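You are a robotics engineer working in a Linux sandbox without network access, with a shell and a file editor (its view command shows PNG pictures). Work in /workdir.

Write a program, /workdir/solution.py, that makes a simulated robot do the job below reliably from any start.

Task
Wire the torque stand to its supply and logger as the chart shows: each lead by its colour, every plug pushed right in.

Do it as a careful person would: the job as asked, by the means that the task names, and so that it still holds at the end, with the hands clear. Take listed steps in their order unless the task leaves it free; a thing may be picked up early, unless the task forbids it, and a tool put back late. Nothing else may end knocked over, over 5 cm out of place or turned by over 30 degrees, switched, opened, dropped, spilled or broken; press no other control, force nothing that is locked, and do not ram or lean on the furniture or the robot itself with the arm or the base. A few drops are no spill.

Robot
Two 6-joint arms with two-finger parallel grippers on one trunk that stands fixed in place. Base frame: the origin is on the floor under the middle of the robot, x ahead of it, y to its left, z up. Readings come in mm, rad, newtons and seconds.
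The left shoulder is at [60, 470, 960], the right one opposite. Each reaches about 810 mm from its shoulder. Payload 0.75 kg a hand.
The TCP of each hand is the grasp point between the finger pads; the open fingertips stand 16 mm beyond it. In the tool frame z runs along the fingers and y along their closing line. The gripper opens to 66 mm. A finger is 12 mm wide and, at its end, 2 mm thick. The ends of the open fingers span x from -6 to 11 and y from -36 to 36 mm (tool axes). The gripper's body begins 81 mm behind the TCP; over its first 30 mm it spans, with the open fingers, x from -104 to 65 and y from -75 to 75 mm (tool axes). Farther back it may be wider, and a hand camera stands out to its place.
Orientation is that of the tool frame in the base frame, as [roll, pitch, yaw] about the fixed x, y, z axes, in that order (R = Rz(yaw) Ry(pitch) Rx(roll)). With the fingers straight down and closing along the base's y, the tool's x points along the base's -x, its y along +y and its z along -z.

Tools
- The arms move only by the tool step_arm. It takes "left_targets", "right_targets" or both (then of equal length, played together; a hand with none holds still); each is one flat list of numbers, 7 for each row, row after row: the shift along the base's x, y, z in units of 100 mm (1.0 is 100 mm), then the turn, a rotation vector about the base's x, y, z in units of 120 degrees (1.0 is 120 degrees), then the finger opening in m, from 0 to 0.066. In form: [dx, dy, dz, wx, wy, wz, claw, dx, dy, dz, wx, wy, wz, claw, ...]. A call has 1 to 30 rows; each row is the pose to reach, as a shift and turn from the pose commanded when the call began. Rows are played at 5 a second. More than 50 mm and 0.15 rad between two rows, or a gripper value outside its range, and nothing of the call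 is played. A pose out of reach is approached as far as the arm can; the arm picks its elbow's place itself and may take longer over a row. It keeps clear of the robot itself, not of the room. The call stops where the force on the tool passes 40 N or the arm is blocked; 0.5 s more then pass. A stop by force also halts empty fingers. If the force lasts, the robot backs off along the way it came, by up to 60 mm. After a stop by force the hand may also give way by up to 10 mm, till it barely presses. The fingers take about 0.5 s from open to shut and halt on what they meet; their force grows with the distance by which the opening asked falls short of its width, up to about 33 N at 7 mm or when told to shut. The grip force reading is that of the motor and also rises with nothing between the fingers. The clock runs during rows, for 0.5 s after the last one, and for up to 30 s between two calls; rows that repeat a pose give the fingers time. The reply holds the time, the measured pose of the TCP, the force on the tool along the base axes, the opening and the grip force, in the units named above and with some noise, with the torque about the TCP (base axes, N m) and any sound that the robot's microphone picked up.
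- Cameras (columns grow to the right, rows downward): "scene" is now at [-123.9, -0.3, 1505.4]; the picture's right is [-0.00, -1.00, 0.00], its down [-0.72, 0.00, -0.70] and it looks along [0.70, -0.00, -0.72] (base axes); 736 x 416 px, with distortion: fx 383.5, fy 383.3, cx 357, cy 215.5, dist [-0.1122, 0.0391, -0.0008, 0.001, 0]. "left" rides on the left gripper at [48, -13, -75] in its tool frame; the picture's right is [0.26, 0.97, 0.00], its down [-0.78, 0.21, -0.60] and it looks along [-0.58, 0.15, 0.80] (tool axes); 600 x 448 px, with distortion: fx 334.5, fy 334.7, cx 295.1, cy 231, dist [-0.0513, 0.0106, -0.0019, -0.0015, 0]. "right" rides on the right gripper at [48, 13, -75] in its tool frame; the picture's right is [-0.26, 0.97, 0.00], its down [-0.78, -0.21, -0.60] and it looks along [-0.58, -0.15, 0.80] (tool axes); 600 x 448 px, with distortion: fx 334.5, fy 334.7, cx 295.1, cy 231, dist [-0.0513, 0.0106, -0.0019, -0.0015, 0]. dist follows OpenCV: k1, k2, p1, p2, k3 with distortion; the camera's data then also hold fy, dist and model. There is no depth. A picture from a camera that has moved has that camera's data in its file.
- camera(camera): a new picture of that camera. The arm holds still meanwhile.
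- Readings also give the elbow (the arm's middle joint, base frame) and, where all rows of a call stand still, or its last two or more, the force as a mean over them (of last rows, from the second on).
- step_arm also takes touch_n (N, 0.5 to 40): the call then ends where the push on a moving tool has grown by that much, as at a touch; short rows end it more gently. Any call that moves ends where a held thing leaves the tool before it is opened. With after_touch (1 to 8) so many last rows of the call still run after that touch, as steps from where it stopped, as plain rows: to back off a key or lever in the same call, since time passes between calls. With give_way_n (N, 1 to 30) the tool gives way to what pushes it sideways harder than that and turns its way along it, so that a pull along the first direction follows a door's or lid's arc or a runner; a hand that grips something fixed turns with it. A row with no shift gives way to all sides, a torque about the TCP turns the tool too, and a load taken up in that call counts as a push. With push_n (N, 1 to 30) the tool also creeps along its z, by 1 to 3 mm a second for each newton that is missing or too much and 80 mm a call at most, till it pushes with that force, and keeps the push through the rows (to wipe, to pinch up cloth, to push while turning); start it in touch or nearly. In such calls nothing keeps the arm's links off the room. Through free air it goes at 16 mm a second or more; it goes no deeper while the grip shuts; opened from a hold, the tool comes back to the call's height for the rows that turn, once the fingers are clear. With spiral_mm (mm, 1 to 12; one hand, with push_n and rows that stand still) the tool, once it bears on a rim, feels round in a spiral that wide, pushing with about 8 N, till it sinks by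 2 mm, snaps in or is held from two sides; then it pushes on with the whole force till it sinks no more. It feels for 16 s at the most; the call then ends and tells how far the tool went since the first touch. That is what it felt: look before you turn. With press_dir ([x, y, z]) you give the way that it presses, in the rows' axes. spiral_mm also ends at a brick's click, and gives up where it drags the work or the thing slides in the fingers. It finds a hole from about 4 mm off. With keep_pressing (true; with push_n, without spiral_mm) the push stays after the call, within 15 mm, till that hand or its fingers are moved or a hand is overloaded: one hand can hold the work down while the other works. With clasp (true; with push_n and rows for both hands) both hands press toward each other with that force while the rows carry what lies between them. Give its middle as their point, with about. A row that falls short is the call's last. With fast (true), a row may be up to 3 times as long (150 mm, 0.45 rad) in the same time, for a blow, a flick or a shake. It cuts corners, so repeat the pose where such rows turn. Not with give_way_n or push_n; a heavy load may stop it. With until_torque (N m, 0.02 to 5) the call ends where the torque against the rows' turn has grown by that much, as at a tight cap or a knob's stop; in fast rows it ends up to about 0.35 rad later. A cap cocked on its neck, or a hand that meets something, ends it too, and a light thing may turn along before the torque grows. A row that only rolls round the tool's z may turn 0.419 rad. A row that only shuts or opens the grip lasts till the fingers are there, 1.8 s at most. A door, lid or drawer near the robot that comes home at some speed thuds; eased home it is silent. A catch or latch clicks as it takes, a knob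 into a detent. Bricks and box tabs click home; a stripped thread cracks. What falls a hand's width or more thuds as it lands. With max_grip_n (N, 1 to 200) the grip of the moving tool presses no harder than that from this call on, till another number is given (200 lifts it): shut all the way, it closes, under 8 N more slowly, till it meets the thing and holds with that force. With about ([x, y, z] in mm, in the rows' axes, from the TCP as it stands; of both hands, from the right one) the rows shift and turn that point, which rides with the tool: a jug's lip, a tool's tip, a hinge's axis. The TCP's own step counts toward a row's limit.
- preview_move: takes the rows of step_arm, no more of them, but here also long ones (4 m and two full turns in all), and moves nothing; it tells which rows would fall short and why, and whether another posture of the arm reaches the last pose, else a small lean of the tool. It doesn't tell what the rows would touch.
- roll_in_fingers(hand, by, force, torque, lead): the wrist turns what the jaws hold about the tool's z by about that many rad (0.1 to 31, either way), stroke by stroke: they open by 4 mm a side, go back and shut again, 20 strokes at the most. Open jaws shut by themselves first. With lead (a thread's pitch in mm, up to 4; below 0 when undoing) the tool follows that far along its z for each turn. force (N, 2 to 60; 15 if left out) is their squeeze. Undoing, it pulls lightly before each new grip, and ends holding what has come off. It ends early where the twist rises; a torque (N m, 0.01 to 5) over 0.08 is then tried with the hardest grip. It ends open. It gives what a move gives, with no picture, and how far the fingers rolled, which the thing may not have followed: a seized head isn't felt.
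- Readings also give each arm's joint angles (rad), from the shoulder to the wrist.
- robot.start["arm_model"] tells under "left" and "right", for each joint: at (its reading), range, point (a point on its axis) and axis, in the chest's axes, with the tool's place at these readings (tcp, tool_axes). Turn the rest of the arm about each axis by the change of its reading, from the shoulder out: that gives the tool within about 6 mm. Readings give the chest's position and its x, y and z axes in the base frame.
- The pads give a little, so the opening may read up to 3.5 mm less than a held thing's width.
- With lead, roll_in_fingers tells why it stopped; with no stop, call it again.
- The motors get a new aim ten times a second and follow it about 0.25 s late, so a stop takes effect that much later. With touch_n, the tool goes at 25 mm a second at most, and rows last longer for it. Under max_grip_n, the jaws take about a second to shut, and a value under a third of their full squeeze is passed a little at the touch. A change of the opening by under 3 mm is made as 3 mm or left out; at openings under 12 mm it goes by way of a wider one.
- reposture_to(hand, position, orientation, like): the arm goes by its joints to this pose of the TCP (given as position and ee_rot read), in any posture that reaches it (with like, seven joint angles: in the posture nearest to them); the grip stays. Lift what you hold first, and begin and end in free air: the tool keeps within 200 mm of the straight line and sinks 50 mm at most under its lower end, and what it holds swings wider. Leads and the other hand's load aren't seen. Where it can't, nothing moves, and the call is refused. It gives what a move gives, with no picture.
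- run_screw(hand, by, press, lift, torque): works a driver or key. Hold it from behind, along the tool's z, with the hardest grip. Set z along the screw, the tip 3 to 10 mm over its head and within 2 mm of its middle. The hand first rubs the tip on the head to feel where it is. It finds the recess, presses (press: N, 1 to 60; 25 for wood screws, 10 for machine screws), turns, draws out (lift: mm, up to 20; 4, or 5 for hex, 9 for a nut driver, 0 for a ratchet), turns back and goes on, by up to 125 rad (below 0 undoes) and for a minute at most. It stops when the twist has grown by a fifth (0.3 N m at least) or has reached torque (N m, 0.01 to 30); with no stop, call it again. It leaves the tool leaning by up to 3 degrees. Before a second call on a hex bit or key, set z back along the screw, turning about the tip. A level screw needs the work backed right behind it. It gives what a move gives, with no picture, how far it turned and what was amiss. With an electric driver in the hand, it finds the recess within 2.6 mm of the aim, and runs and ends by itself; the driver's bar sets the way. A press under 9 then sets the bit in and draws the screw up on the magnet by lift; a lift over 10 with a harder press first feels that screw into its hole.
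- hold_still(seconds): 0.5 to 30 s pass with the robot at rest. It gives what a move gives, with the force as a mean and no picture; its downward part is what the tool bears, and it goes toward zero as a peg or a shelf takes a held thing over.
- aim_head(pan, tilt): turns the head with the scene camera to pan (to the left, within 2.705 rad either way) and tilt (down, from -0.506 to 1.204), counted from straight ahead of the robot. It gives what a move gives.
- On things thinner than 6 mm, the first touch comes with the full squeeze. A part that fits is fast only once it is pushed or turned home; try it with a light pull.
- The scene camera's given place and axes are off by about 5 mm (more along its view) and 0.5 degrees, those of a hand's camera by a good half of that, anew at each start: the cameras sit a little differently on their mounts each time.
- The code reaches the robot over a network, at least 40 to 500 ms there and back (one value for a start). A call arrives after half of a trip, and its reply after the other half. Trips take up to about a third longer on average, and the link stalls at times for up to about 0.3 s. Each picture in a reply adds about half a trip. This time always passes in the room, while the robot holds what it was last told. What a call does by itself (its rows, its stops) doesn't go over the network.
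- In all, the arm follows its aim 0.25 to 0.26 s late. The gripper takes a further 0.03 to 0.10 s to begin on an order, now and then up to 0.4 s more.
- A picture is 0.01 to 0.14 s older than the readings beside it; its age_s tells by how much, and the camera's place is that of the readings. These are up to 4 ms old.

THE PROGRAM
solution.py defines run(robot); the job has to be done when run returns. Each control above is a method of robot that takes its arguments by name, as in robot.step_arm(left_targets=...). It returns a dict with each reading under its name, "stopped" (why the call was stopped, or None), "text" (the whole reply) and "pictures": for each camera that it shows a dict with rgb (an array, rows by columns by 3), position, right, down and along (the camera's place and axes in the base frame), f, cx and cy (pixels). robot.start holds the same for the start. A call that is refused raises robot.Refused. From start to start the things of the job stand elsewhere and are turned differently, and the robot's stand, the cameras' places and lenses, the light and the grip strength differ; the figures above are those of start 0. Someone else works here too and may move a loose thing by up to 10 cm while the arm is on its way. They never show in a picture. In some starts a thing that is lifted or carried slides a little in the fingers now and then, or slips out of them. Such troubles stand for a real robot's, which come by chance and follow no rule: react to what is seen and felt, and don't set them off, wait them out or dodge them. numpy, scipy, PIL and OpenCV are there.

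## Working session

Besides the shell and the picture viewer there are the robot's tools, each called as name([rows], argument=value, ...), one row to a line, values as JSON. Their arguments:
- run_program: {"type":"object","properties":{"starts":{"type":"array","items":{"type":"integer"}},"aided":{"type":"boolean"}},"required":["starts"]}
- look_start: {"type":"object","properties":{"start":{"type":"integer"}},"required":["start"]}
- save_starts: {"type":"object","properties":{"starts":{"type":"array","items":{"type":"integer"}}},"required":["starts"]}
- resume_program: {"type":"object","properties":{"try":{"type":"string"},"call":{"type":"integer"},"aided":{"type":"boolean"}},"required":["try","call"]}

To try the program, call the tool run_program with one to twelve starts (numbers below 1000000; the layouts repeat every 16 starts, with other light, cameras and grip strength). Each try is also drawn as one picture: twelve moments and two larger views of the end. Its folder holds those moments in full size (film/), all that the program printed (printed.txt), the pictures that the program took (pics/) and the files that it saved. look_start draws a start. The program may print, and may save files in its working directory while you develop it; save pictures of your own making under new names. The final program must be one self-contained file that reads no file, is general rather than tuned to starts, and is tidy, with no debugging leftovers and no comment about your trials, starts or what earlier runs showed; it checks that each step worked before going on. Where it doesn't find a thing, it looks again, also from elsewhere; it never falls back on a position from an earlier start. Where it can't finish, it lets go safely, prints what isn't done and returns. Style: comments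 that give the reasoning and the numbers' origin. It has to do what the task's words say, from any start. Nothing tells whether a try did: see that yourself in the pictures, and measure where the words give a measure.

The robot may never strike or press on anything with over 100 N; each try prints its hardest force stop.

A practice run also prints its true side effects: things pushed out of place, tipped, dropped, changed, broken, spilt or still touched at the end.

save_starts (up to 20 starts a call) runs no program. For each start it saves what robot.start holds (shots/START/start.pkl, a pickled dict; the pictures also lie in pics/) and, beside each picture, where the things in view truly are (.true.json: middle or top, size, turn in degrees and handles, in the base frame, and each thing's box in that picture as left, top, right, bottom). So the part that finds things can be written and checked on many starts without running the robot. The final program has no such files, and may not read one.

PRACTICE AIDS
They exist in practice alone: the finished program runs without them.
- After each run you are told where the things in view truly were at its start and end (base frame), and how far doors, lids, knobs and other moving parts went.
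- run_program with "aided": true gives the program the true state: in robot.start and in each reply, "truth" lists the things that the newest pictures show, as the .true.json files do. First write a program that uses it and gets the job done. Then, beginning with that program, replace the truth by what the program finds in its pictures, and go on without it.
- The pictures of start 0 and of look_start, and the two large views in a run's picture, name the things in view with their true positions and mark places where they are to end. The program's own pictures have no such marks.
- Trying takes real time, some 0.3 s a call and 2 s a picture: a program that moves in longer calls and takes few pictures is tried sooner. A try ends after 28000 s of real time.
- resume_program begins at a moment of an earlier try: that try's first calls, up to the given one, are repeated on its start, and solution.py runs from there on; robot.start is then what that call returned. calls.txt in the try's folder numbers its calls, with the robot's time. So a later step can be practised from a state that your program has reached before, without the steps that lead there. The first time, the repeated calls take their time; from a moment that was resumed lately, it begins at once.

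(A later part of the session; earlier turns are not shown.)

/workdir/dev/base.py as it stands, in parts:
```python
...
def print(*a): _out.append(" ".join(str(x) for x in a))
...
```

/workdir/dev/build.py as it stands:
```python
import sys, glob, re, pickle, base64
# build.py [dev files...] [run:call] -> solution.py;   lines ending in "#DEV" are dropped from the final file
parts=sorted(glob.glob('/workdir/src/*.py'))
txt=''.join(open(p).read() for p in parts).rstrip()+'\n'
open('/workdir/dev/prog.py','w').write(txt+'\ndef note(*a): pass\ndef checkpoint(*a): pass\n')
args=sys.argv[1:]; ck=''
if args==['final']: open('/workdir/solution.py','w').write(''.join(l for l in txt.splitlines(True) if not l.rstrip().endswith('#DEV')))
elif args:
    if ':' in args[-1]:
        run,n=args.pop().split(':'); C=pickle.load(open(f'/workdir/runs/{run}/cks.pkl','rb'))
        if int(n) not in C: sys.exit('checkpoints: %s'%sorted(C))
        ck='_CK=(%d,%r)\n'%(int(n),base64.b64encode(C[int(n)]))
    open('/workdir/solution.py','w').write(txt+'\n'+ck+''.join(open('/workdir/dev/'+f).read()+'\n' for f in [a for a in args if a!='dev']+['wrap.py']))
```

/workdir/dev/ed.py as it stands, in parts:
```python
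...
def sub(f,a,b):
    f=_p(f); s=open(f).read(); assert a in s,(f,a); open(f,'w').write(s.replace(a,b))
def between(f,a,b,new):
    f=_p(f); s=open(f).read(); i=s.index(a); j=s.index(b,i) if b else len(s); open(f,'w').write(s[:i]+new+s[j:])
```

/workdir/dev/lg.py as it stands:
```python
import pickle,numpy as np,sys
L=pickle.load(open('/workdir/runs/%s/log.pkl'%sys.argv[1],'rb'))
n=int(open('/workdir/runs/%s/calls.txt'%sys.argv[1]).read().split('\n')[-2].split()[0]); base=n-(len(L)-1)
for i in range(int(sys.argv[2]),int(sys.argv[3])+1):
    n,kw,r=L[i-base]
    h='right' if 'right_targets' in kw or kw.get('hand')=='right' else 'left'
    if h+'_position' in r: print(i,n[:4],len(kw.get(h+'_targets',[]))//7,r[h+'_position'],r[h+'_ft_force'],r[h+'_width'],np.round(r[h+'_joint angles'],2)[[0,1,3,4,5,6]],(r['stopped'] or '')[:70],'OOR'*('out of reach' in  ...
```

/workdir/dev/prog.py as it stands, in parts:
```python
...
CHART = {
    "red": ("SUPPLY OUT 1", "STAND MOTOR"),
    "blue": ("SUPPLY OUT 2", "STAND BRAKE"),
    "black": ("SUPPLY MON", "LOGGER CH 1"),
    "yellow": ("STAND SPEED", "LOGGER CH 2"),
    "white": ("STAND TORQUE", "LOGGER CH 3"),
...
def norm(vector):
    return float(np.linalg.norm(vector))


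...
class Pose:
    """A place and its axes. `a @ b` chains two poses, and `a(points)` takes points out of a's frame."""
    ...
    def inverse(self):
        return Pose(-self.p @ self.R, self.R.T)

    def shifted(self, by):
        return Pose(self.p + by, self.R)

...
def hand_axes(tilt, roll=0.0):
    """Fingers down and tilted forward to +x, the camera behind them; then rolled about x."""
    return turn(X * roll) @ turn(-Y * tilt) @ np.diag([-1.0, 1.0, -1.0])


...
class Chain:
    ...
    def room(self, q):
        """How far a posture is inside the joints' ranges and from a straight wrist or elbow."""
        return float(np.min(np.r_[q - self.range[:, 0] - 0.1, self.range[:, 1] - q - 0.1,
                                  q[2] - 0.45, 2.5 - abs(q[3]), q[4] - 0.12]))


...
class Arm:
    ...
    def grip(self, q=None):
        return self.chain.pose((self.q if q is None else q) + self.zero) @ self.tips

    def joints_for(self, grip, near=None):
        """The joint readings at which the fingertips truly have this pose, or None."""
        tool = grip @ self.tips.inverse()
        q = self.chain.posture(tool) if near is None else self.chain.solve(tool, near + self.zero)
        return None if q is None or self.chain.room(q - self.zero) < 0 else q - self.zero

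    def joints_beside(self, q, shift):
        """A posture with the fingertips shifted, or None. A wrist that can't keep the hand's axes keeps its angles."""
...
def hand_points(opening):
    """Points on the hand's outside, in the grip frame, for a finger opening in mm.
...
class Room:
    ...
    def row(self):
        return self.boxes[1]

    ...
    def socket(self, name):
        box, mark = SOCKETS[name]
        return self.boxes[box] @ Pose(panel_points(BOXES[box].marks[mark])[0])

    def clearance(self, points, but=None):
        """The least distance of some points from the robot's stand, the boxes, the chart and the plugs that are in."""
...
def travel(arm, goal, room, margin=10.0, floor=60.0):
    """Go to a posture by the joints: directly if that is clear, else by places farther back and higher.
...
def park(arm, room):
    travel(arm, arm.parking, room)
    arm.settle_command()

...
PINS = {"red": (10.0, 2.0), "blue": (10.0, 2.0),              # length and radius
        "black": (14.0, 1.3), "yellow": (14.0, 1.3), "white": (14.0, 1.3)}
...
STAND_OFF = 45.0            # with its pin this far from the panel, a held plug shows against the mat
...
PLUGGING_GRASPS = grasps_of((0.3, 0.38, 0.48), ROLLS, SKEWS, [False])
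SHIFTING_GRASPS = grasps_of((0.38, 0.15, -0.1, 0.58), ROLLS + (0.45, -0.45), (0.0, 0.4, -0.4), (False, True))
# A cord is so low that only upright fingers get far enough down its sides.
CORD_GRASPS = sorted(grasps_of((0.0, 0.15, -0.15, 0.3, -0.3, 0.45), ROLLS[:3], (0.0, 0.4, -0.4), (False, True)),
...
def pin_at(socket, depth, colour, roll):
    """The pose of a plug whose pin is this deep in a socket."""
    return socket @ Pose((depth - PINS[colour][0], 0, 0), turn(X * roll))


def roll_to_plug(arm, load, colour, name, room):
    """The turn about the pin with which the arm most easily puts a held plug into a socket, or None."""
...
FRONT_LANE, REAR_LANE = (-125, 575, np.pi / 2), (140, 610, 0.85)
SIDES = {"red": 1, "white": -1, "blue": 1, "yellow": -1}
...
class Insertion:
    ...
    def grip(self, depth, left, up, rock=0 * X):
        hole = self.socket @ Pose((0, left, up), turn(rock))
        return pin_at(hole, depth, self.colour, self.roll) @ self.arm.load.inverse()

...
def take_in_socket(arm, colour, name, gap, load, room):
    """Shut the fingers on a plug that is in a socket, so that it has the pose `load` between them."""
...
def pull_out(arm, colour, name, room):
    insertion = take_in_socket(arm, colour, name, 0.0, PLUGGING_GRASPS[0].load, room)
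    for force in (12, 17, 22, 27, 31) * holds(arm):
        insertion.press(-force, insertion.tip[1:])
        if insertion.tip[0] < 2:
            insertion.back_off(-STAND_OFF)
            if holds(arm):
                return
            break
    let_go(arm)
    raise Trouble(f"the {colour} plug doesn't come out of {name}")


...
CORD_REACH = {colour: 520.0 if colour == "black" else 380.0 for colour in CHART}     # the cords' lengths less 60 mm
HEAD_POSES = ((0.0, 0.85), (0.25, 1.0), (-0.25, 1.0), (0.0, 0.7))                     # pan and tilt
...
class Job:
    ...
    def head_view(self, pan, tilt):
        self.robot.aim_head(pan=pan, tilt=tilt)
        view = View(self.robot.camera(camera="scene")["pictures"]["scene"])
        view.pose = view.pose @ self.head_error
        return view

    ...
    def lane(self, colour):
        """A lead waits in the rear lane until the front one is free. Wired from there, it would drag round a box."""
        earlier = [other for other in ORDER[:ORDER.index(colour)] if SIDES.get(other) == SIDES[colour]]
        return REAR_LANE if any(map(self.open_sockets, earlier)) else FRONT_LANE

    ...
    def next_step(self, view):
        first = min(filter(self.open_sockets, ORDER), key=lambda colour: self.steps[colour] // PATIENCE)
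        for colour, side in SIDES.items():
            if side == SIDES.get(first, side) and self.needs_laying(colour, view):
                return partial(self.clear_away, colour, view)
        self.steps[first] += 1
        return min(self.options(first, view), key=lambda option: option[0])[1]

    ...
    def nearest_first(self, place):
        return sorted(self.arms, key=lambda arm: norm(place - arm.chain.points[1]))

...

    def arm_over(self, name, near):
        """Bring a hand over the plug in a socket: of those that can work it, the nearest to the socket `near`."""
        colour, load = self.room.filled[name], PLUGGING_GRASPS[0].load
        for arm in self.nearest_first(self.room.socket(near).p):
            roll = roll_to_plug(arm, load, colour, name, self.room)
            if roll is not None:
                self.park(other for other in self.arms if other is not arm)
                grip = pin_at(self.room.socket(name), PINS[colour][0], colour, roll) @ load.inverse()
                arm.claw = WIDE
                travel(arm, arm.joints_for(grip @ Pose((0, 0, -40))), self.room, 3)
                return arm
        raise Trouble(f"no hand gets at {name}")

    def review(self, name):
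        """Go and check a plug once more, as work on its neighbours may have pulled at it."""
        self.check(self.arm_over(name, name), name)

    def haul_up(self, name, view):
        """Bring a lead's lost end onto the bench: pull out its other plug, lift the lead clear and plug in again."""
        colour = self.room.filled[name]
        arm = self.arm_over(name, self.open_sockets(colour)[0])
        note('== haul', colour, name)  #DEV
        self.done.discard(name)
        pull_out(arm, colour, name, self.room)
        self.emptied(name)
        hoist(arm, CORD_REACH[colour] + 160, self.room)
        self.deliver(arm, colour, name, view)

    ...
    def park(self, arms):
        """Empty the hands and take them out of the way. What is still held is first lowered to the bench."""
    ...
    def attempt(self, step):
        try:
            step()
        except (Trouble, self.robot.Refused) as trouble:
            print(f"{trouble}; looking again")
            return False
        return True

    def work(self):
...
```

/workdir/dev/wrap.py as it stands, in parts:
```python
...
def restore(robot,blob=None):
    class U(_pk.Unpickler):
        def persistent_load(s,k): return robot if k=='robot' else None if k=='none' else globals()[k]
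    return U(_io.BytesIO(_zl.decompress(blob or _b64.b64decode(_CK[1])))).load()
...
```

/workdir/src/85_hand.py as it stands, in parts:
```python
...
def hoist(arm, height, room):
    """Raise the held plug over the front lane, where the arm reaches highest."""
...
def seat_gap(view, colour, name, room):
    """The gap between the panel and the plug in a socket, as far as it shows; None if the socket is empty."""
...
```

View /workdir/runs/041_start105/film.png

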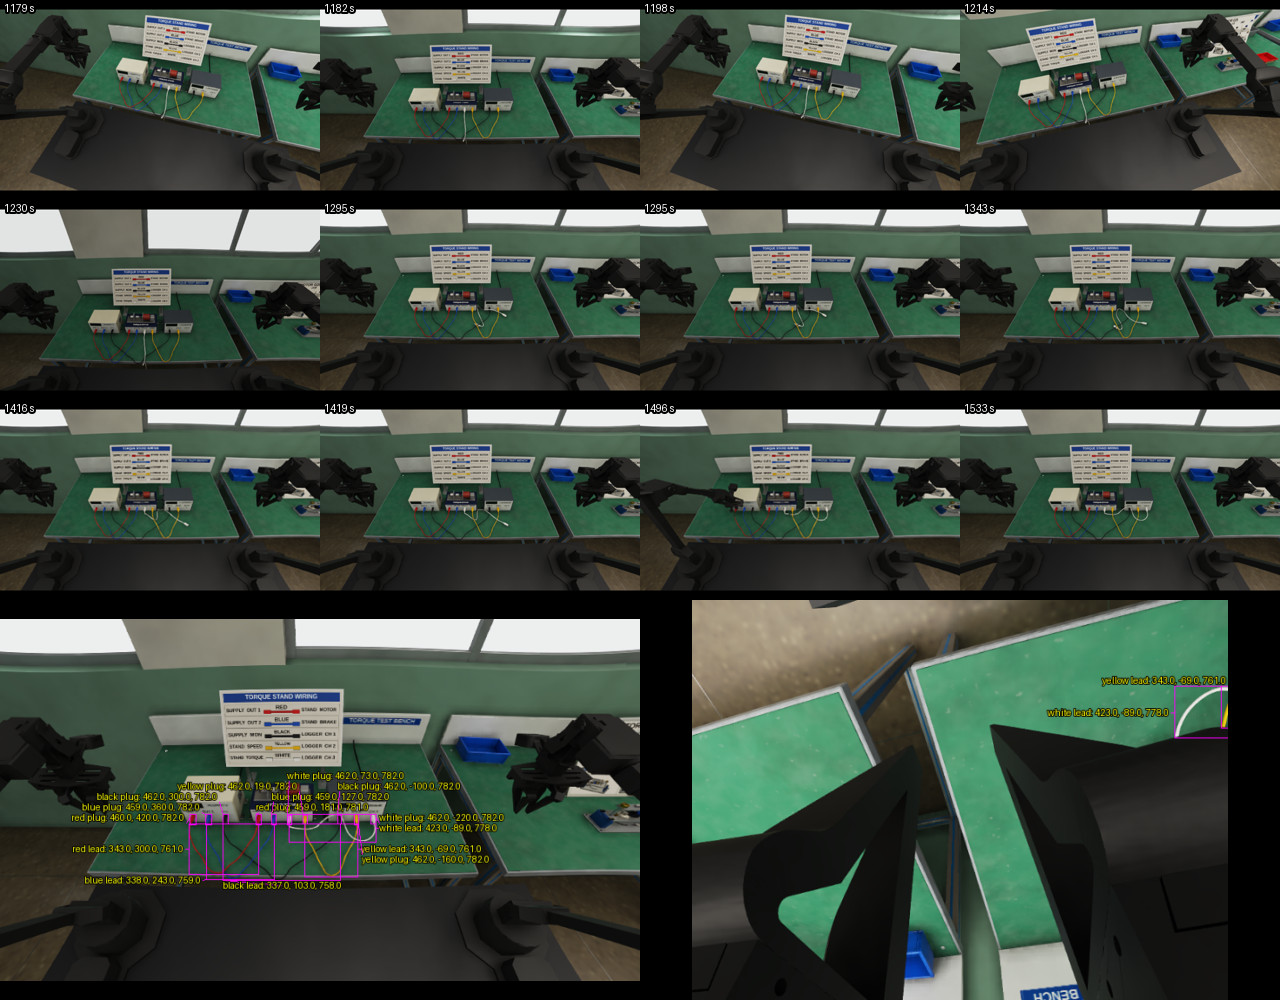

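```bash
cd /workdir; python3 dev/build.py; cat dev/ck.py | head -40; cat > dev/ho.py <<'E'
from ck import *
import zlib,io,pickle,glob
import prog
from prog import *
def load(run):
    C=pickle.load(open(f'/workdir/runs/{run}/cks.pkl','rb')); blob=C[sorted(C)[0]]
    class U(pickle.Unpickler):
        def persistent_load(s,k): return None if k in('robot','none') else getattr(prog,k)
    return U(io.BytesIO(zlib.decompress(blob))).load()
if __name__=='__main__':
  for r in sorted(glob.glob('/workdir/runs/03[78]*'))[:16]:
    job=load(r.split('/')[-1]); room=job.room; out=[]
    for arm in job.arms:
        q0=arm.joints_for(room.row @ Pose((-130, 400 * arm.side, 250), hand_axes(0.38)))
        for y in (27,200,400):
            q=arm.joints_beside(q0,-arm.side*room.row.R[:,1]*(400-y)-100*Z)
            if q is None: out.append('none'); continue
            while arm.grip(q).p[2]<room.bench+700 and (n:=arm.joints_beside(q,15*Z)) is not None: q=n
            out.append('%d/%.1f'%(arm.grip(q).p[2]-room.bench,arm.grip(q).R[2,2]))
    print(r[-8:],room.row.p.round(),*out)
E
PYTHONPATH=$PYTHONPATH:dev python3 dev/ho.py
```

```text
from off import *
import io,zlib,types
def restore(run,n,L):
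    C=pickle.load(open(run+'/cks.pkl','rb')); k=max(k for k in C if k<=n); rob=Fake(L[0][2])
    class U(pickle.Unpickler):
        def persistent_load(s,key): return rob if key=='robot' else None if key=='none' else getattr(prog,key)
    return U(io.BytesIO(zlib.decompress(C[k]))).load(),rob,k
class Run:
    "a run with the job state of its checkpoints"
    def __init__(s,run):
        s.run=run=run if run.startswith('runs') else 'runs/'+run; s.L=load(run); s.C=sorted(pickle.load(open(run+'/cks.pkl','rb')))
        s.cams=[i for i,e in enumerate(s.L) if e[0]=='camera']
    def at(s,i):
        "job, view of the last picture at or before call i"
        L=s.L; i=max(k for k in s.cams if k<=i); job,rob,k=restore(s.run,max(i,s.C[0]),L); h=L[i][1]['camera']
        if h=='scene': v=View(pic(L[i])); v.pose=v.pose@job.head_error; return job,v
        a=job.arms[h=='right']; j=max(k for k in range(i) if 'left_position' in L[k][2]); a.take_in(L[j][2]); rob.e=L[i]
        return job,a.look()
def gam(v,g=0.55):
    w=types.SimpleNamespace(**v.__dict__); w.rgb=255*(v.rgb/255)**g; return w
start100 [473.  49. 741.] 434/-0.9 569/-0.9 629/-0.8 374/-0.9 494/-0.9 629/-0.8
start101 [526. -46. 740.] 344/-0.9 494/-0.9 569/-0.9 464/-0.8 554/-0.8 599/-0.8
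start102 [520.   5. 739.] 419/-0.9 494/-0.9 584/-0.9 419/-0.8 524/-0.9 599/-0.8
start103 [427.  50. 741.] 479/-0.9 599/-0.8 659/-0.7 374/-0.9 554/-0.8 644/-0.7
_start96 [525.  51. 739.] 419/-0.9 539/-0.9 614/-0.8 329/-0.9 479/-0.9 599/-0.8
_start97 [474.  -4. 739.] 404/-0.9 554/-0.9 644/-0.7 434/-0.9 539/-0.9 629/-0.8
_start98 [526.  98. 741.] 449/-0.9 554/-0.9 599/-0.8 344/-0.8 464/-0.9 554/-0.9
_start99 [477. -52. 739.] 344/-0.9 494/-0.9 629/-0.8 449/-0.9 569/-0.9 629/-0.8
start104 [524.   1. 740.] 374/-0.9 524/-0.9 599/-0.8 359/-0.9 524/-0.9 599/-0.8
start105 [473.  99. 739.] 479/-0.9 599/-0.8 629/-0.8 359/-0.8 494/-0.9 599/-0.8
start106 [470.   2. 741.] 434/-0.9 539/-0.9 629/-0.8 404/-0.9 554/-0.9 614/-0.8
start107 [422.   3. 740.] 434/-0.9 584/-0.8 659/-0.7 404/-0.9 569/-0.9 674/-0.6
start108 [480.  -2. 742.] 389/-0.9 539/-0.9 629/-0.8 389/-0.9 554/-0.9 629/-0.8
start109 [525. -44. 739.] 374/-0.8 509/-0.9 584/-0.9 449/-0.9 524/-0.9 599/-0.8
start110 [475.  -2. 741.] 389/-0.9 554/-0.9 644/-0.7 419/-0.9 524/-0.9 614/-0.8
start111 [477.   2. 743.] 389/-0.9 554/-0.9 629/-0.8 389/-0.9 539/-0.9 629/-0.8
```

```bash
cd /workdir; cat > /tmp/e.py <<'E'
from ed import *
between('85_hand','def hoist(','def seat_gap(','''def hoist(arm, height, room):
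    """Raise the held plug until its lead hangs free over the front lane, and lower it inward along that lane."""
    path, top, stride = [arm.q], (-130, 450 * arm.side, height), np.array([5, 15, 15])
    for _ in range(80):
        # Sideways only where the arm gets no higher: low down, the lead would sweep over the other cords.
        step = np.clip(top - room.row.inverse()(arm.grip(path[-1]).p), -stride, stride)
        shifts = [room.row.R @ (step * axes) for axes in (X + Z, Y) if norm(step * axes) > 2]
        path += [q for shift in shifts if (q := arm.joints_beside(path[-1], shift)) is not None][:1]
    arm.move(path, rest=15)         # the lead stops swinging
    for left, up in ((300, 320), (130, 130)):
        shift = room.row((-130, left * arm.side, up)) - arm.grip(path[0]).p
        travel(arm, arm.joints_beside(path[0], shift), room, 3)


''')
E
cat dev/ed.py; cd dev; PYTHONPATH=$PYTHONPATH:. python3 /tmp/e.py; cd ..; grep -n -A3 "def seat_gap" src/85_hand.py; python3 dev/build.py; cat > dev/ho2.py <<'E'
from ho import *
for r in sorted(glob.glob('/workdir/runs/03[78]*'))[:16]:
    job=load(r.split('/')[-1]); room=job.room; out=[]
    for colour,names in CHART.items():
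      for name,other in (names,names[::-1]):
        load_=PLUGGING_GRASPS[0].load
        for arm in job.nearest_first(room.socket(other).p):
            roll=roll_to_plug(arm,load_,colour,name,room)
            if roll is not None: break
        else: out.append('X'); continue
        arm.q=arm.joints_for(pin_at(room.socket(name),-STAND_OFF,colour,roll)@load_.inverse()); arm.load=load_; arm.claw=0; arm.width=12
        tr=[]
        def move(path,arm=arm,**k): tr.append(path); arm.q=path[-1]
        arm.move=move
        try: hoist(arm,CORD_REACH[colour]+160,room); ok=''
        except Trouble as t: ok='!%d'%len(tr)
        p=room.row.inverse()(arm.grip(tr[0][-1]).p); cl=min(room.clearance(arm.grip(q)(hand_points(12))) for q in tr[0])
        out.append('%s%d,%d,c%d,j%.1f%s'%(arm.hand[0],p[1],p[2],cl,np.abs(np.diff(tr[0],axis=0)).max(),ok))
    print(r[-3:],*out)
E
PYTHONPATH=$PYTHONPATH:dev python3 dev/ho2.py
```

```text
def _p(f): return '/workdir/'+(f if '.' in f else 'src/'+f+'.py')
def sub(f,a,b):
    f=_p(f); s=open(f).read(); assert a in s,(f,a); open(f,'w').write(s.replace(a,b))
def between(f,a,b,new):
    f=_p(f); s=open(f).read(); i=s.index(a); j=s.index(b,i) if b else len(s); open(f,'w').write(s[:i]+new+s[j:])
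379:def seat_gap(view, colour, name, room):
380-    """The gap between the panel and the plug in a socket, as far as it shows; None if the socket is empty."""
381-    home = pin_at(room.socket(name), PINS[colour][0], colour, 0.0)
382-    home = home.shifted(panel_shift(view, name, room, [home(piece) for piece in plug_pieces(colour)[:2]]))
100 l450,539,c59,j0.1 l449,539,c53,j0.2 l450,539,c59,j0.1 l449,539,c53,j0.2 l449,679,c65,j0.1 r-449,679,c65,j0.2 r-449,539,c56,j0.2 r-450,539,c65,j0.1 r-449,539,c47,j0.2 r-450,539,c65,j0.2
101 l450,539,c61,j0.2 l449,539,c47,j0.2 l450,539,c61,j0.2 l449,539,c43,j0.2 l449,679,c65,j0.2 r-449,667,c65,j0.2 r-449,539,c56,j0.2 r-449,539,c65,j0.1 r-450,539,c56,j0.2 r-450,539,c61,j0.1
102 l450,539,c59,j0.1 l449,539,c53,j0.2 l450,539,c61,j0.2 l449,539,c48,j0.2 l449,679,c65,j0.2 r-449,679,c65,j0.2 r-449,539,c56,j0.2 r-450,539,c65,j0.1 r-449,539,c47,j0.2 r-450,539,c65,j0.2
103 l450,539,c41,j0.1 l449,539,c53,j0.2 l449,539,c58,j0.1 l449,539,c53,j0.2 l449,679,c65,j0.2 r-449,679,c65,j0.2 r-449,539,c56,j0.2 r-450,539,c65,j0.1 r-449,539,c52,j0.2 r-450,539,c65,j0.1
t96 l450,539,c59,j0.2 l449,539,c53,j0.2 l449,539,c61,j0.2 l450,539,c53,j0.2 l449,667,c65,j0.2 r-449,679,c65,j0.1 r-449,539,c48,j0.2 r-450,539,c65,j0.2 r-449,539,c47,j0.2 r-450,539,c65,j0.2
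t97 l450,539,c59,j0.1 l449,539,c53,j0.2 l450,539,c61,j0.1 l449,539,c48,j0.2 l449,679,c65,j0.2 r-449,679,c65,j0.2 r-449,539,c56,j0.2 r-450,539,c65,j0.2 r-449,539,c56,j0.2 r-450,539,c61,j0.1
t98 l449,539,c59,j0.1 l449,539,c53,j0.2 l449,539,c59,j0.1 l450,539,c53,j0.2 l449,637,c65,j0.2 r-450,679,c65,j0.2 r-450,539,c48,j0.2 r-450,539,c65,j0.2 l449,539,c56,j0.2 r-450,539,c65,j0.2
t99 l450,539,c61,j0.1 l450,539,c53,j0.2 l450,539,c61,j0.2 l449,539,c43,j0.2 l449,679,c65,j0.2 r-449,679,c65,j0.1 r-449,539,c56,j0.2 r-450,539,c61,j0.1 r-449,539,c56,j0.2 r-450,539,c61,j0.1
104 l450,539,c61,j0.2 l449,539,c53,j0.2 l450,539,c61,j0.1 l449,539,c43,j0.2 l449,679,c65,j0.2 r-449,679,c65,j0.2 r-449,539,c56,j0.2 r-450,539,c65,j0.1 r-449,539,c47,j0.2 r-450,539,c65,j0.2
105 l449,539,c59,j0.1 l449,539,c53,j0.1 l449,539,c59,j0.1 l449,539,c53,j0.2 l425,667,c65,j0.1 r-450,679,c65,j0.2 r-450,539,c49,j0.2 r-450,539,c65,j0.2 r-449,539,c47,j0.2 r-450,539,c65,j0.2
106 l450,539,c59,j0.1 l449,539,c53,j0.2 l450,539,c61,j0.2 l449,539,c53,j0.2 l449,679,c65,j0.2 r-449,679,c65,j0.2 r-449,539,c56,j0.2 r-450,539,c65,j0.1 r-449,539,c52,j0.2 r-450,539,c61,j0.1
107 l450,539,c46,j0.1 l449,539,c53,j0.2 l450,539,c61,j0.1 l449,539,c53,j0.2 l449,679,c63,j0.2 r-449,679,c65,j0.2 r-449,539,c56,j0.2 r-450,539,c65,j0.1 r-449,539,c56,j0.2 r-450,539,c48,j0.1
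108 l450,539,c61,j0.1 l449,539,c53,j0.2 l450,539,c61,j0.1 l449,539,c48,j0.2 l449,679,c65,j0.1 r-449,679,c65,j0.2 r-449,539,c56,j0.2 r-450,539,c65,j0.1 r-449,539,c52,j0.2 r-450,539,c61,j0.1
109 l450,539,c61,j0.2 l449,539,c50,j0.2 l450,539,c61,j0.2 l449,539,c43,j0.2 l449,679,c65,j0.2 r-449,667,c65,j0.2 r-449,539,c56,j0.2 r-449,539,c65,j0.1 r-450,539,c56,j0.2 r-450,539,c61,j0.1
110 l450,539,c59,j0.1 l449,539,c53,j0.2 l450,539,c61,j0.1 l449,539,c48,j0.2 l449,679,c65,j0.2 r-449,679,c65,j0.2 r-449,539,c56,j0.2 r-450,539,c65,j0.1 r-449,539,c56,j0.2 r-450,539,c61,j0.1
111 l450,539,c59,j0.1 l449,539,c53,j0.2 l450,539,c61,j0.1 l449,539,c48,j0.2 l449,679,c65,j0.2 r-449,679,c65,j0.2 r-449,539,c56,j0.2 r-450,539,c65,j0.1 r-449,539,c52,j0.2 r-450,539,c65,j0.1
```

```bash
cd /workdir; cat > dev/a.py <<'E'
def run(robot):
    job=restore(robot); job.misled=Counter(white=3); job.laid={c:FRONT_LANE for c in SIDES}; job.laid['white']=REAR_LANE
    job.work()
    print(len(job.done))
E
python3 dev/build.py a.py 038_start105:554
```

```text
(no output)
```

resume_program(try="038_start105", call=554)

```text
start 105: the program ran to its end; ended at 1480 s after 153 calls; force stops 0; side effects: none; picture: runs/042_start105/film.png
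truly, at the start (base frame, mm): red lead middle [345.0, 442.0, 743.0]; red plug middle [301.0, 318.0, 746.0], turned -11.0 degrees; red plug middle [338.0, 310.0, 746.0], turned -11.0 degrees; blue lead middle [442.0, 356.0, 743.0]; blue plug middle [416.0, 222.0, 746.0], turned -3.0 degrees; blue plug middle [453.0, 219.0, 746.0], turned -3.0 degrees; black lead middle [331.0, -16.0, 742.0]; black plug middle [350.0, 149.0, 746.0], turned -10.0 degrees; black plug middle [388.0, 143.0, 746.0], turned -10.0 degrees; yellow lead middle [442.0, -222.0, 743.0]; yellow plug middle [394.0, -104.0, 746.0], turned 18.0 degrees; yellow plug middle [430.0, -92.0, 746.0], turned 18.0 degrees; white lead middle [339.0, -293.0, 743.0]; white plug middle [298.0, -165.0, 746.0], turned 10.0 degrees; white plug middle [335.0, -158.0, 746.0], turned 10.0 degrees
truly, at the end (base frame, mm): red lead middle [343.0, 299.0, 761.0]; red plug middle [459.0, 181.0, 781.0], turned 89.0 degrees; red plug middle [460.0, 420.0, 782.0], turned 90.0 degrees; blue lead middle [338.0, 243.0, 759.0]; blue plug middle [459.0, 127.0, 782.0], turned 90.0 degrees; blue plug middle [459.0, 360.0, 782.0], turned 90.0 degrees; black lead middle [338.0, 104.0, 756.0]; black plug middle [462.0, 300.0, 782.0], turned -89.0 degrees; black plug middle [462.0, -100.0, 782.0], turned -90.0 degrees; yellow lead middle [343.0, -68.0, 760.0]; yellow plug middle [462.0, 19.0, 782.0], turned -90.0 degrees; yellow plug middle [462.0, -160.0, 782.0], turned -90.0 degrees; white lead middle [366.0, -88.0, 768.0]; white plug middle [462.0, -220.0, 782.0], turned 91.0 degrees; white plug middle [462.0, 73.0, 782.0], turned -90.0 degrees
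10
```

```bash
cd /workdir; grep -v -E "step|press|marks|RANGE|landing|seat" runs/042_start105/out.txt | cut -c1-170 | head -70
```

```text
[557] == haul white STAND TORQUE
[560] behind 11.90
[564] TEXT heard: pop
[574] slid? 0.34 0.80
[574] load [-1.26 -0.91  6.56] [  0.45 -39.61  -1.16] 0.80 SLID 11.90
[574] PRINT the right arm does not reach; laying it down again
[574] rest at [ -93.5  -161.26    6.5 ] -60.35 0.00
[584]   white [-151. -398.] -54 LOGGER CH 3 0.51 right 0
[584]   white [ -53. -108.] -60 STAND TORQUE 2.73 right 0
[584] == white right STAND TORQUE [ -53.  -108.     6.5] -60.00
[586] hover [4.31 1.94 0.  ] 0.77 (0.15, 0.0, -0.4, True)
[589] hover [ 1.1  -0.96  0.  ] 0.15 (-0.1, 0.0, -0.4, False)
[591] near [0.16 0.48 0.07] 0.94 z 6.74 offset 0
[594] down [-0.05 -0.99 -0.54] [-7.38 -8.99  3.34]
[595] shut 12.60
[597] load [ 0.7  -0.3   0.29] [ 0.84  0.02 -0.7 ] 0.55  12.60
[597] rest at [-100.  -213.     6.5] -90.35 0.00
[607]   white [-151. -398.] -54 LOGGER CH 3 0.51 right 0
[607]   white [-105. -196.] -84 STAND TORQUE 0.70 left 0
[607] == white left STAND TORQUE [-105.  -196.     6.5] -84.00
[609] hover [3.92 3.68 0.  ] 0.15 (0.48, 0.0, 0.0, False)
[611] near [-0.45  1.54  0.82] 0.98 z 7.81 offset 0
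[614] down [-2.12  1.32  0.43] [-4.33  7.32  2.39]
[615] shut 11.90
[617] load [0.11 0.27 0.29] [-0.52 -0.12 -0.1 ] 0.78  11.90
[619] load [0.08 0.03 0.18] [-0.81  0.07 -0.82] 0.78  11.90
[621] load [-0.03  0.01 -0.02] [-0.71 -0.04  0.11] 0.70  11.90
[638] TEXT heard: snap
[647]   white [-155. -398.] -72 LOGGER CH 3 0.51 right 0
[647] == white right LOGGER CH 3 [-155.  -398.     6.5] -72.00
[649] hover [6.   3.62 0.  ] -1.81 (0.38, 0.0, 0.0, False)
[651] near [ 0.19  0.48 -0.06] 0.99 z 6.59 offset 0
[654] down [0.78 0.62 0.47] [0.1  0.38 2.28]
[655] shut 11.90
[657] load [ 0.14 -0.03  0.06] [-0.09  0.29 -0.12] 0.83  11.90
[659] load [ 0.03 -0.12 -0.01] [-0.23  0.13 -0.36] 0.86  11.90
[661] load [ 0.09 -0.01  0.09] [-0.21  0.03  0.18] 0.72  11.90
[676] TEXT heard: snap
[707] PRINT 10
[707] real 491.35 cpu 8.34
```

```bash
cd /workdir; cat > dev/ho3.py <<'E'
from ho import *
for r in sorted(glob.glob('/workdir/runs/03[78]*'))[:16:3]:
  job=load(r.split('/')[-1]); room=job.room
  for back,deep in ((0,0),(3,7),(5,10)):
    out=[]
    for colour,names in CHART.items():
      for name,other in (names,names[::-1]):
        load_=PLUGGING_GRASPS[0].load
        for arm in job.nearest_first(room.socket(other).p):
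            roll=roll_to_plug(arm,load_,colour,name,room)
            if roll is not None: break
        l=(load_@Pose(back*X)).shifted(-deep*Z); roll=roll_to_plug(arm,l,colour,name,room)
        out.append('%s/%d'%(roll,room.clearance((pin_at(room.socket(name),PINS[colour][0],colour,roll or 0)@l.inverse())(hand_points(27)))))
    print(r[-3:],back,deep,*out)
E
PYTHONPATH=$PYTHONPATH:dev python3 dev/ho3.py; python3 dev/lg.py 042_start105 558 574
```

```text
100 0 0 0.2/6 0.0/6 0.2/6 0.0/6 0.0/6 0.0/6 0.0/6 0.0/6 0.4/6 0.0/6
100 3 7 0.2/7 0.0/7 0.2/7 0.0/7 0.0/7 0.0/7 0.0/7 0.0/7 0.2/7 0.0/7
100 5 10 0.2/7 0.0/7 0.2/7 0.0/7 0.0/7 0.0/7 0.0/7 0.0/7 0.2/7 0.0/7
103 0 0 0.2/6 0.0/6 0.2/6 0.0/6 0.0/6 0.0/6 0.0/6 0.0/6 0.2/6 0.0/6
103 3 7 0.2/7 0.0/7 0.2/7 0.0/7 0.0/7 0.0/7 0.0/7 0.0/7 0.2/7 0.0/7
103 5 10 0.2/7 0.0/7 0.2/7 0.0/7 0.0/7 0.0/7 0.0/7 0.0/7 0.2/7 0.0/7
t98 0 0 0.2/6 0.0/6 0.2/6 0.0/6 0.0/6 0.0/6 0.4/6 0.0/6 0.0/6 0.0/6
t98 3 7 0.2/7 0.0/7 0.2/7 0.0/7 0.0/7 0.0/7 0.4/7 0.0/7 -0.2/7 0.0/7
t98 5 10 0.2/7 0.0/7 0.2/7 0.0/7 0.0/7 0.0/7 0.4/7 0.0/7 -0.2/7 0.0/7
105 0 0 0.2/6 0.0/6 0.2/6 0.0/6 0.0/6 0.0/6 0.4/6 0.0/6 0.4/6 0.0/6
105 3 7 0.2/7 0.0/7 0.2/7 0.0/7 0.2/7 0.0/7 0.4/7 0.0/7 None/7 0.0/7
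105 5 10 0.2/7 0.0/7 0.2/7 0.0/7 0.2/7 0.0/7 0.4/7 0.0/7 None/7 0.0/7
108 0 0 0.0/6 0.0/6 0.0/6 -0.2/6 0.0/6 0.0/6 0.0/6 0.0/6 0.2/6 -0.2/6
108 3 7 0.0/7 0.0/7 0.0/7 -0.2/7 0.0/7 0.0/7 0.0/7 0.0/7 0.2/7 -0.2/7
108 5 10 0.0/7 0.0/7 0.0/7 -0.2/7 0.0/7 0.0/7 0.0/7 0.0/7 0.2/7 -0.2/7
111 0 0 0.2/6 0.0/6 0.0/6 -0.2/6 0.0/6 0.0/6 0.0/6 0.0/6 0.2/6 0.0/6
111 3 7 0.2/7 0.0/7 0.0/7 -0.2/7 0.0/7 0.0/7 0.0/7 0.0/7 0.2/7 -0.2/7
111 5 10 0.2/7 0.0/7 0.0/7 -0.2/7 0.0/7 0.0/7 0.0/7 0.0/7 0.2/7 -0.2/7
558 step 3 [450.3, 63.6, 815.5] [-5.0, -7.0, 0.9] 26.9 [ 0.97  0.93  1.01 -0.15  0.65  1.15]  
559 step 10 [456.7, 70.4, 798.2] [-6.7, -8.7, 0.3] 26.9 [ 0.96  1.    0.94 -0.15  0.65  1.15]  
560 step 5 [456.7, 71.7, 799.1] [-1.0, -0.8, 1.5] 11.9 [ 0.96  1.    0.94 -0.15  0.65  1.15]  
561 step 6 [456.5, 71.8, 799.5] [18.1, 8.3, -4.7] 11.9 [ 0.97  0.99  0.94 -0.16  0.64  1.16]  
562 step 4 [454.2, 71.9, 799.7] [15.9, -1.3, -2.6] 11.9 [ 0.97  0.99  0.94 -0.14  0.65  1.15]  
563 step 4 [453.5, 72.4, 799.8] [22.5, 5.3, -1.9] 11.9 [ 0.97  0.99  0.95 -0.15  0.65  1.16]  
564 step 4 [391.7, 107.8, 797.0] [4.7, 6.0, -1.8] 11.9 [ 1.07  0.98  0.96 -0.1   0.65  1.16]  
565 step 3 [392.0, 107.6, 797.0] [-3.6, -5.4, -0.8] 11.9 [ 1.07  0.98  0.96 -0.1   0.65  1.15]  
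566 step 3 [399.8, 106.5, 797.4] [-6.0, -8.7, 1.2] 11.9 [ 1.05  1.    0.93 -0.09  0.67  1.13]  
567 step 30 [336.5, 87.0, 1151.7] [-4.0, -9.4, -8.0] 11.9 [ 1.14  0.6   0.53 -0.09  1.29  1.16]  
568 step 30 [338.8, -96.0, 1291.7] [2.6, 4.9, 5.0] 11.9 [ 0.88 -0.11  1.23  0.14  1.    0.92]  
569 step 30 [336.1, -363.6, 1292.0] [-2.4, 2.1, -4.7] 11.9 [-0.19 -0.45  1.53  0.91  1.54  0.09]  
570 step 3 [336.1, -363.6, 1292.1] [-1.8, 0.7, -5.7] 11.9 [-0.19 -0.45  1.53  0.91  1.54  0.09]  
571 step 11 [340.8, -205.2, 1077.3] [-0.3, -1.0, 1.4] 11.9 [ 0.69 -0.25  1.88  0.16  0.97  0.66]  
572 step 9 [339.1, -33.6, 887.9] [-2.4, -5.4, 0.6] 11.9 [ 1.02  0.36  1.78 -0.08  0.46  1.1 ]  
573 step 11 [397.3, 71.2, 796.8] [-2.0, -5.8, 2.7] 11.9 [ 1.06  0.88  1.17 -0.26  0.56  1.34]  
```

```bash
cd /workdir; cp -r src bak/src13; cat > /tmp/e.py <<'E'
from ed import *
sub('85_hand','''    insertion = take_in_socket(arm, colour, name, 0.0, PLUGGING_GRASPS[0].load, room)
''','''    insertion = take_in_socket(arm, colour, name, 0.0, HAULING_LOAD, room)
''')
sub('80_plan','''# A cord is so low''','''# With no bench below a plug, the fingers can reach past its middle, and then hold it better against a pull on its cord.
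HAULING_LOAD = (PLUGGING_GRASPS[0].load @ Pose(3 * X)).shifted(-7 * Z)
# A cord is so low''')
sub('90_job','''    def arm_over(self, name, near):''','''    def arm_over(self, name, load, near):''')
sub('90_job','''        colour, load = self.room.filled[name], PLUGGING_GRASPS[0].load
        for arm in self.nearest_first(self.room.socket(near).p):''','''        colour = self.room.filled[name]
        for arm in self.nearest_first(self.room.socket(near).p):''')
sub('90_job','self.arm_over(name, name)','self.arm_over(name, PLUGGING_GRASPS[0].load, name)')
sub('90_job','self.arm_over(name, self.open','self.arm_over(name, HAULING_LOAD, self.open')
E
cd dev; PYTHONPATH=$PYTHONPATH:. python3 /tmp/e.py; cd ..; cat > dev/a.py <<'E'
def run(robot):
    job=restore(robot); job.misled=Counter(white=3); job.laid={c:FRONT_LANE for c in SIDES}; job.laid['white']=REAR_LANE
    view=job.head_view(*HEAD_POSES[0]); job.attempt(job.next_step(view)); job.park(job.arms); job.head_view(*HEAD_POSES[0])
E
python3 dev/build.py a.py 038_start105:554
```

```text
(no output)
```

resume_program(try="038_start105", call=554)

```text
start 105: the program ran to its end; ended at 1404 s after 129 calls; force stops 0; side effects: none; picture: runs/043_start105/film.png
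truly, at the start (base frame, mm): red lead middle [345.0, 442.0, 743.0]; red plug middle [301.0, 318.0, 746.0], turned -11.0 degrees; red plug middle [338.0, 310.0, 746.0], turned -11.0 degrees; blue lead middle [442.0, 356.0, 743.0]; blue plug middle [416.0, 222.0, 746.0], turned -3.0 degrees; blue plug middle [453.0, 219.0, 746.0], turned -3.0 degrees; black lead middle [331.0, -16.0, 742.0]; black plug middle [350.0, 149.0, 746.0], turned -10.0 degrees; black plug middle [388.0, 143.0, 746.0], turned -10.0 degrees; yellow lead middle [442.0, -222.0, 743.0]; yellow plug middle [394.0, -104.0, 746.0], turned 18.0 degrees; yellow plug middle [430.0, -92.0, 746.0], turned 18.0 degrees; white lead middle [339.0, -293.0, 743.0]; white plug middle [298.0, -165.0, 746.0], turned 10.0 degrees; white plug middle [335.0, -158.0, 746.0], turned 10.0 degrees
truly, at the end (base frame, mm): red lead middle [343.0, 301.0, 760.0]; red plug middle [459.0, 181.0, 781.0], turned 89.0 degrees; red plug middle [460.0, 420.0, 782.0], turned 90.0 degrees; blue lead middle [339.0, 245.0, 758.0]; blue plug middle [459.0, 127.0, 782.0], turned 89.0 degrees; blue plug middle [459.0, 360.0, 782.0], turned 91.0 degrees; black lead middle [337.0, 104.0, 757.0]; black plug middle [462.0, 300.0, 782.0], turned -89.0 degrees; black plug middle [462.0, -100.0, 782.0], turned -90.0 degrees; yellow lead middle [343.0, -67.0, 761.0]; yellow plug middle [462.0, 19.0, 782.0], turned -90.0 degrees; yellow plug middle [462.0, -160.0, 782.0], turned -90.0 degrees; white lead middle [292.0, 256.0, 750.0]; white plug middle [333.0, 466.0, 746.0], turned 176.0 degrees; white plug middle [377.0, 124.0, 747.0], turned -103.0 degrees
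```

```bash
cd /workdir; grep -v -E "step|marks|RANGE|landing" runs/043_start105/out.txt | cut -c1-170 | head -70
```

```text
[557] == haul white STAND TORQUE
[560] behind 12.60
[561] press -12 [13.62 -0.02  0.38] [15.25 -1.37 -2.9 ] 12.60
[562] press -17 [12.41  0.26  0.99] [21.67 -4.81 -4.33] 12.60
[563] press -22 [10.01 -0.    0.88] [20.69 -0.22 -2.78] 12.60
[564] TEXT heard: pop
[564] press -27 [-29.16 -25.74  -5.76] [ 3.99 -3.49 -1.7 ] 11.90
[574] slid? 0.29 0.77
[574] load [-0.34  0.58  3.85] [ -2.65 -26.22   1.2 ] 0.77 SLID 11.90
[576] load [-0.27  0.82  0.06] [-0.33  0.01  0.17] 0.81  11.90
[581] press 7 [ 0.53 -7.02 -0.62] [-7.76 -0.43  0.25] 11.90
[588] press 7 [-0.21 -0.87 -0.96] [-7.06 -0.85 -0.61] 11.90
[588] MISS [0. 0.] [-0.87 -0.96]
[595] press 7 [ 0.2  -0.5  -0.17] [-4.68 -3.83  3.67] 11.90
[595] MISS [0.  0.5] [-0.5  -0.17]
[602] press 7 [ 0.11 -0.26  1.58] [-9.56  1.35  0.08] 11.90
[602] MISS [0.25 1.  ] [-0.26  1.58]
[609] press 7 [ 0.29  0.38 -0.01] [-12.78   4.42   0.35] 11.90
[609] MISS [0.75 0.  ] [ 0.38 -0.01]
[616] press 7 [ 0.07 -0.02 -1.8 ] [-11.13   2.96  -0.56] 11.90
[616] MISS [ 0.5 -2. ] [-0.02 -1.8 ]
[619] load [0.24 0.73 0.29] [-0.27  0.02  0.01] 0.84  11.90
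[621] load [0.02 0.68 0.18] [-0.05  0.02 -0.04] 0.81  11.90
[626] press 7 [ 0.45 -6.29 -2.22] [-6.54 -1.27  2.16] 11.90
[633] press 7 [ 0.17 -0.48 -0.5 ] [-11.14   3.2    0.16] 11.90
[633] MISS [0. 0.] [-0.48 -0.5 ]
[640] press 7 [ 0.6   0.63 -1.07] [-1.79 -5.63  3.99] 11.90
[641] press 11 [ 0.7   0.73 -1.17] [-14.61   3.41   1.59] 11.90
[642] press 14 [ 0.68  0.86 -1.03] [-17.22   3.68  -1.21] 11.90
[642] MISS [0.25 1.  ] [ 0.63 -1.07]
[649] press 7 [ 0.18  0.61 -0.04] [-10.92   3.13   0.24] 11.90
[649] MISS [0. 1.] [ 0.61 -0.04]
[656] press 7 [ 0.58 -0.32  0.22] [-4.1  -4.6   2.73] 11.90
[657] press 11 [ 0.68 -0.36  0.  ] [-16.67   4.83   0.5 ] 11.90
[658] press 14 [ 1.39 -0.2  -1.22] [-10.9   -2.48   1.82] 11.90
[658] MISS [-0.25  1.5 ] [-0.32  0.22]
[665] press 7 [1.47 0.97 0.3 ] [-9.28  1.74 -0.39] 11.60
[666] press 11 [1.57 0.77 0.3 ] [-15.36   4.32  -0.37] 11.60
[667] press 14 [1.67 0.77 0.2 ] [-19.8    5.41   0.62] 11.60
[668] press 17 [ 1.76  0.77 -0.03] [-21.99   4.13  -0.73] 11.60
[669] press 20 [ 1.86  0.77 -0.03] [-20.24   0.47  -2.03] 11.60
[670] press 23 [ 1.96  0.97 -0.13] [-21.15  -2.48  -2.58] 11.60
[671] press 26 [ 2.56  2.04 -2.3 ] [-30.82   5.6   -4.5 ] 11.90 [ 0.5   3.85 -0.88]
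[671] MISS [0.   1.75] [0.97 0.3 ]
[673] PRINT the white plug doesn't go into STAND TORQUE; laying it down again
[673] rest at [-88.74  18.5    6.5 ] -30.35 0.00
[683] real 394.20 cpu 2.30
```

```bash
cd /workdir; cp bak/src13/*.py src/; python3 dev/build.py dev; python3 -c "import ast;ast.parse(open('solution.py').read())"; cat dev/sm.sh
```

```text
#!/bin/bash
# sm.sh RUNNUMBER [starts]: short story of each try
r=$1; shift; ds=$(ls -d /workdir/runs/${r}_start*); [ $# -gt 0 ] && ds=$(for s in $@; do echo /workdir/runs/${r}_start$s; done)
for d in $ds; do python3 - $d <<'P'
import sys,re
d=sys.argv[1]; o=d.split('/')[-1]+':'
for l in open(d+'/out.txt'):
    w=l.split()
    if len(w)<2: continue
    if w[1]=='==': o+='\n  '+w[0]+' '+' '.join(w[2:]).replace('[ ','[').replace(' 6.5]',']').replace('. ',' ').replace('.00','') if w[2]=='fetch' else ' %s^%s'%(w[0],w[3][:3]) if w[2]=='lay' else ' %s%s%s'%(w[0],w[2][:3],w[3][0].upper())
    elif 'snap' in l: o+='+'
    elif w[1]=='MISS': o+='m'
    elif w[1]=='rest': o+='~'
    elif 'SLID' in l: o+='s'
    elif w[1]=='STOPPED' and 'as much as was asked' not in l: o+=' STOP'+w[0]
    elif w[1]=='PRINT': o+=' «'+' '.join(w[2:]).replace('; looking again','').replace('; the commanded pose is now the measured one','')+'»'
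    elif w[1]=='Traceback': o+=' CRASH'
    elif w[1]=='seat' and float(w[-2])>2.8: o+=' gap'+w[0]+w[-2]
print(o)
P
done
```

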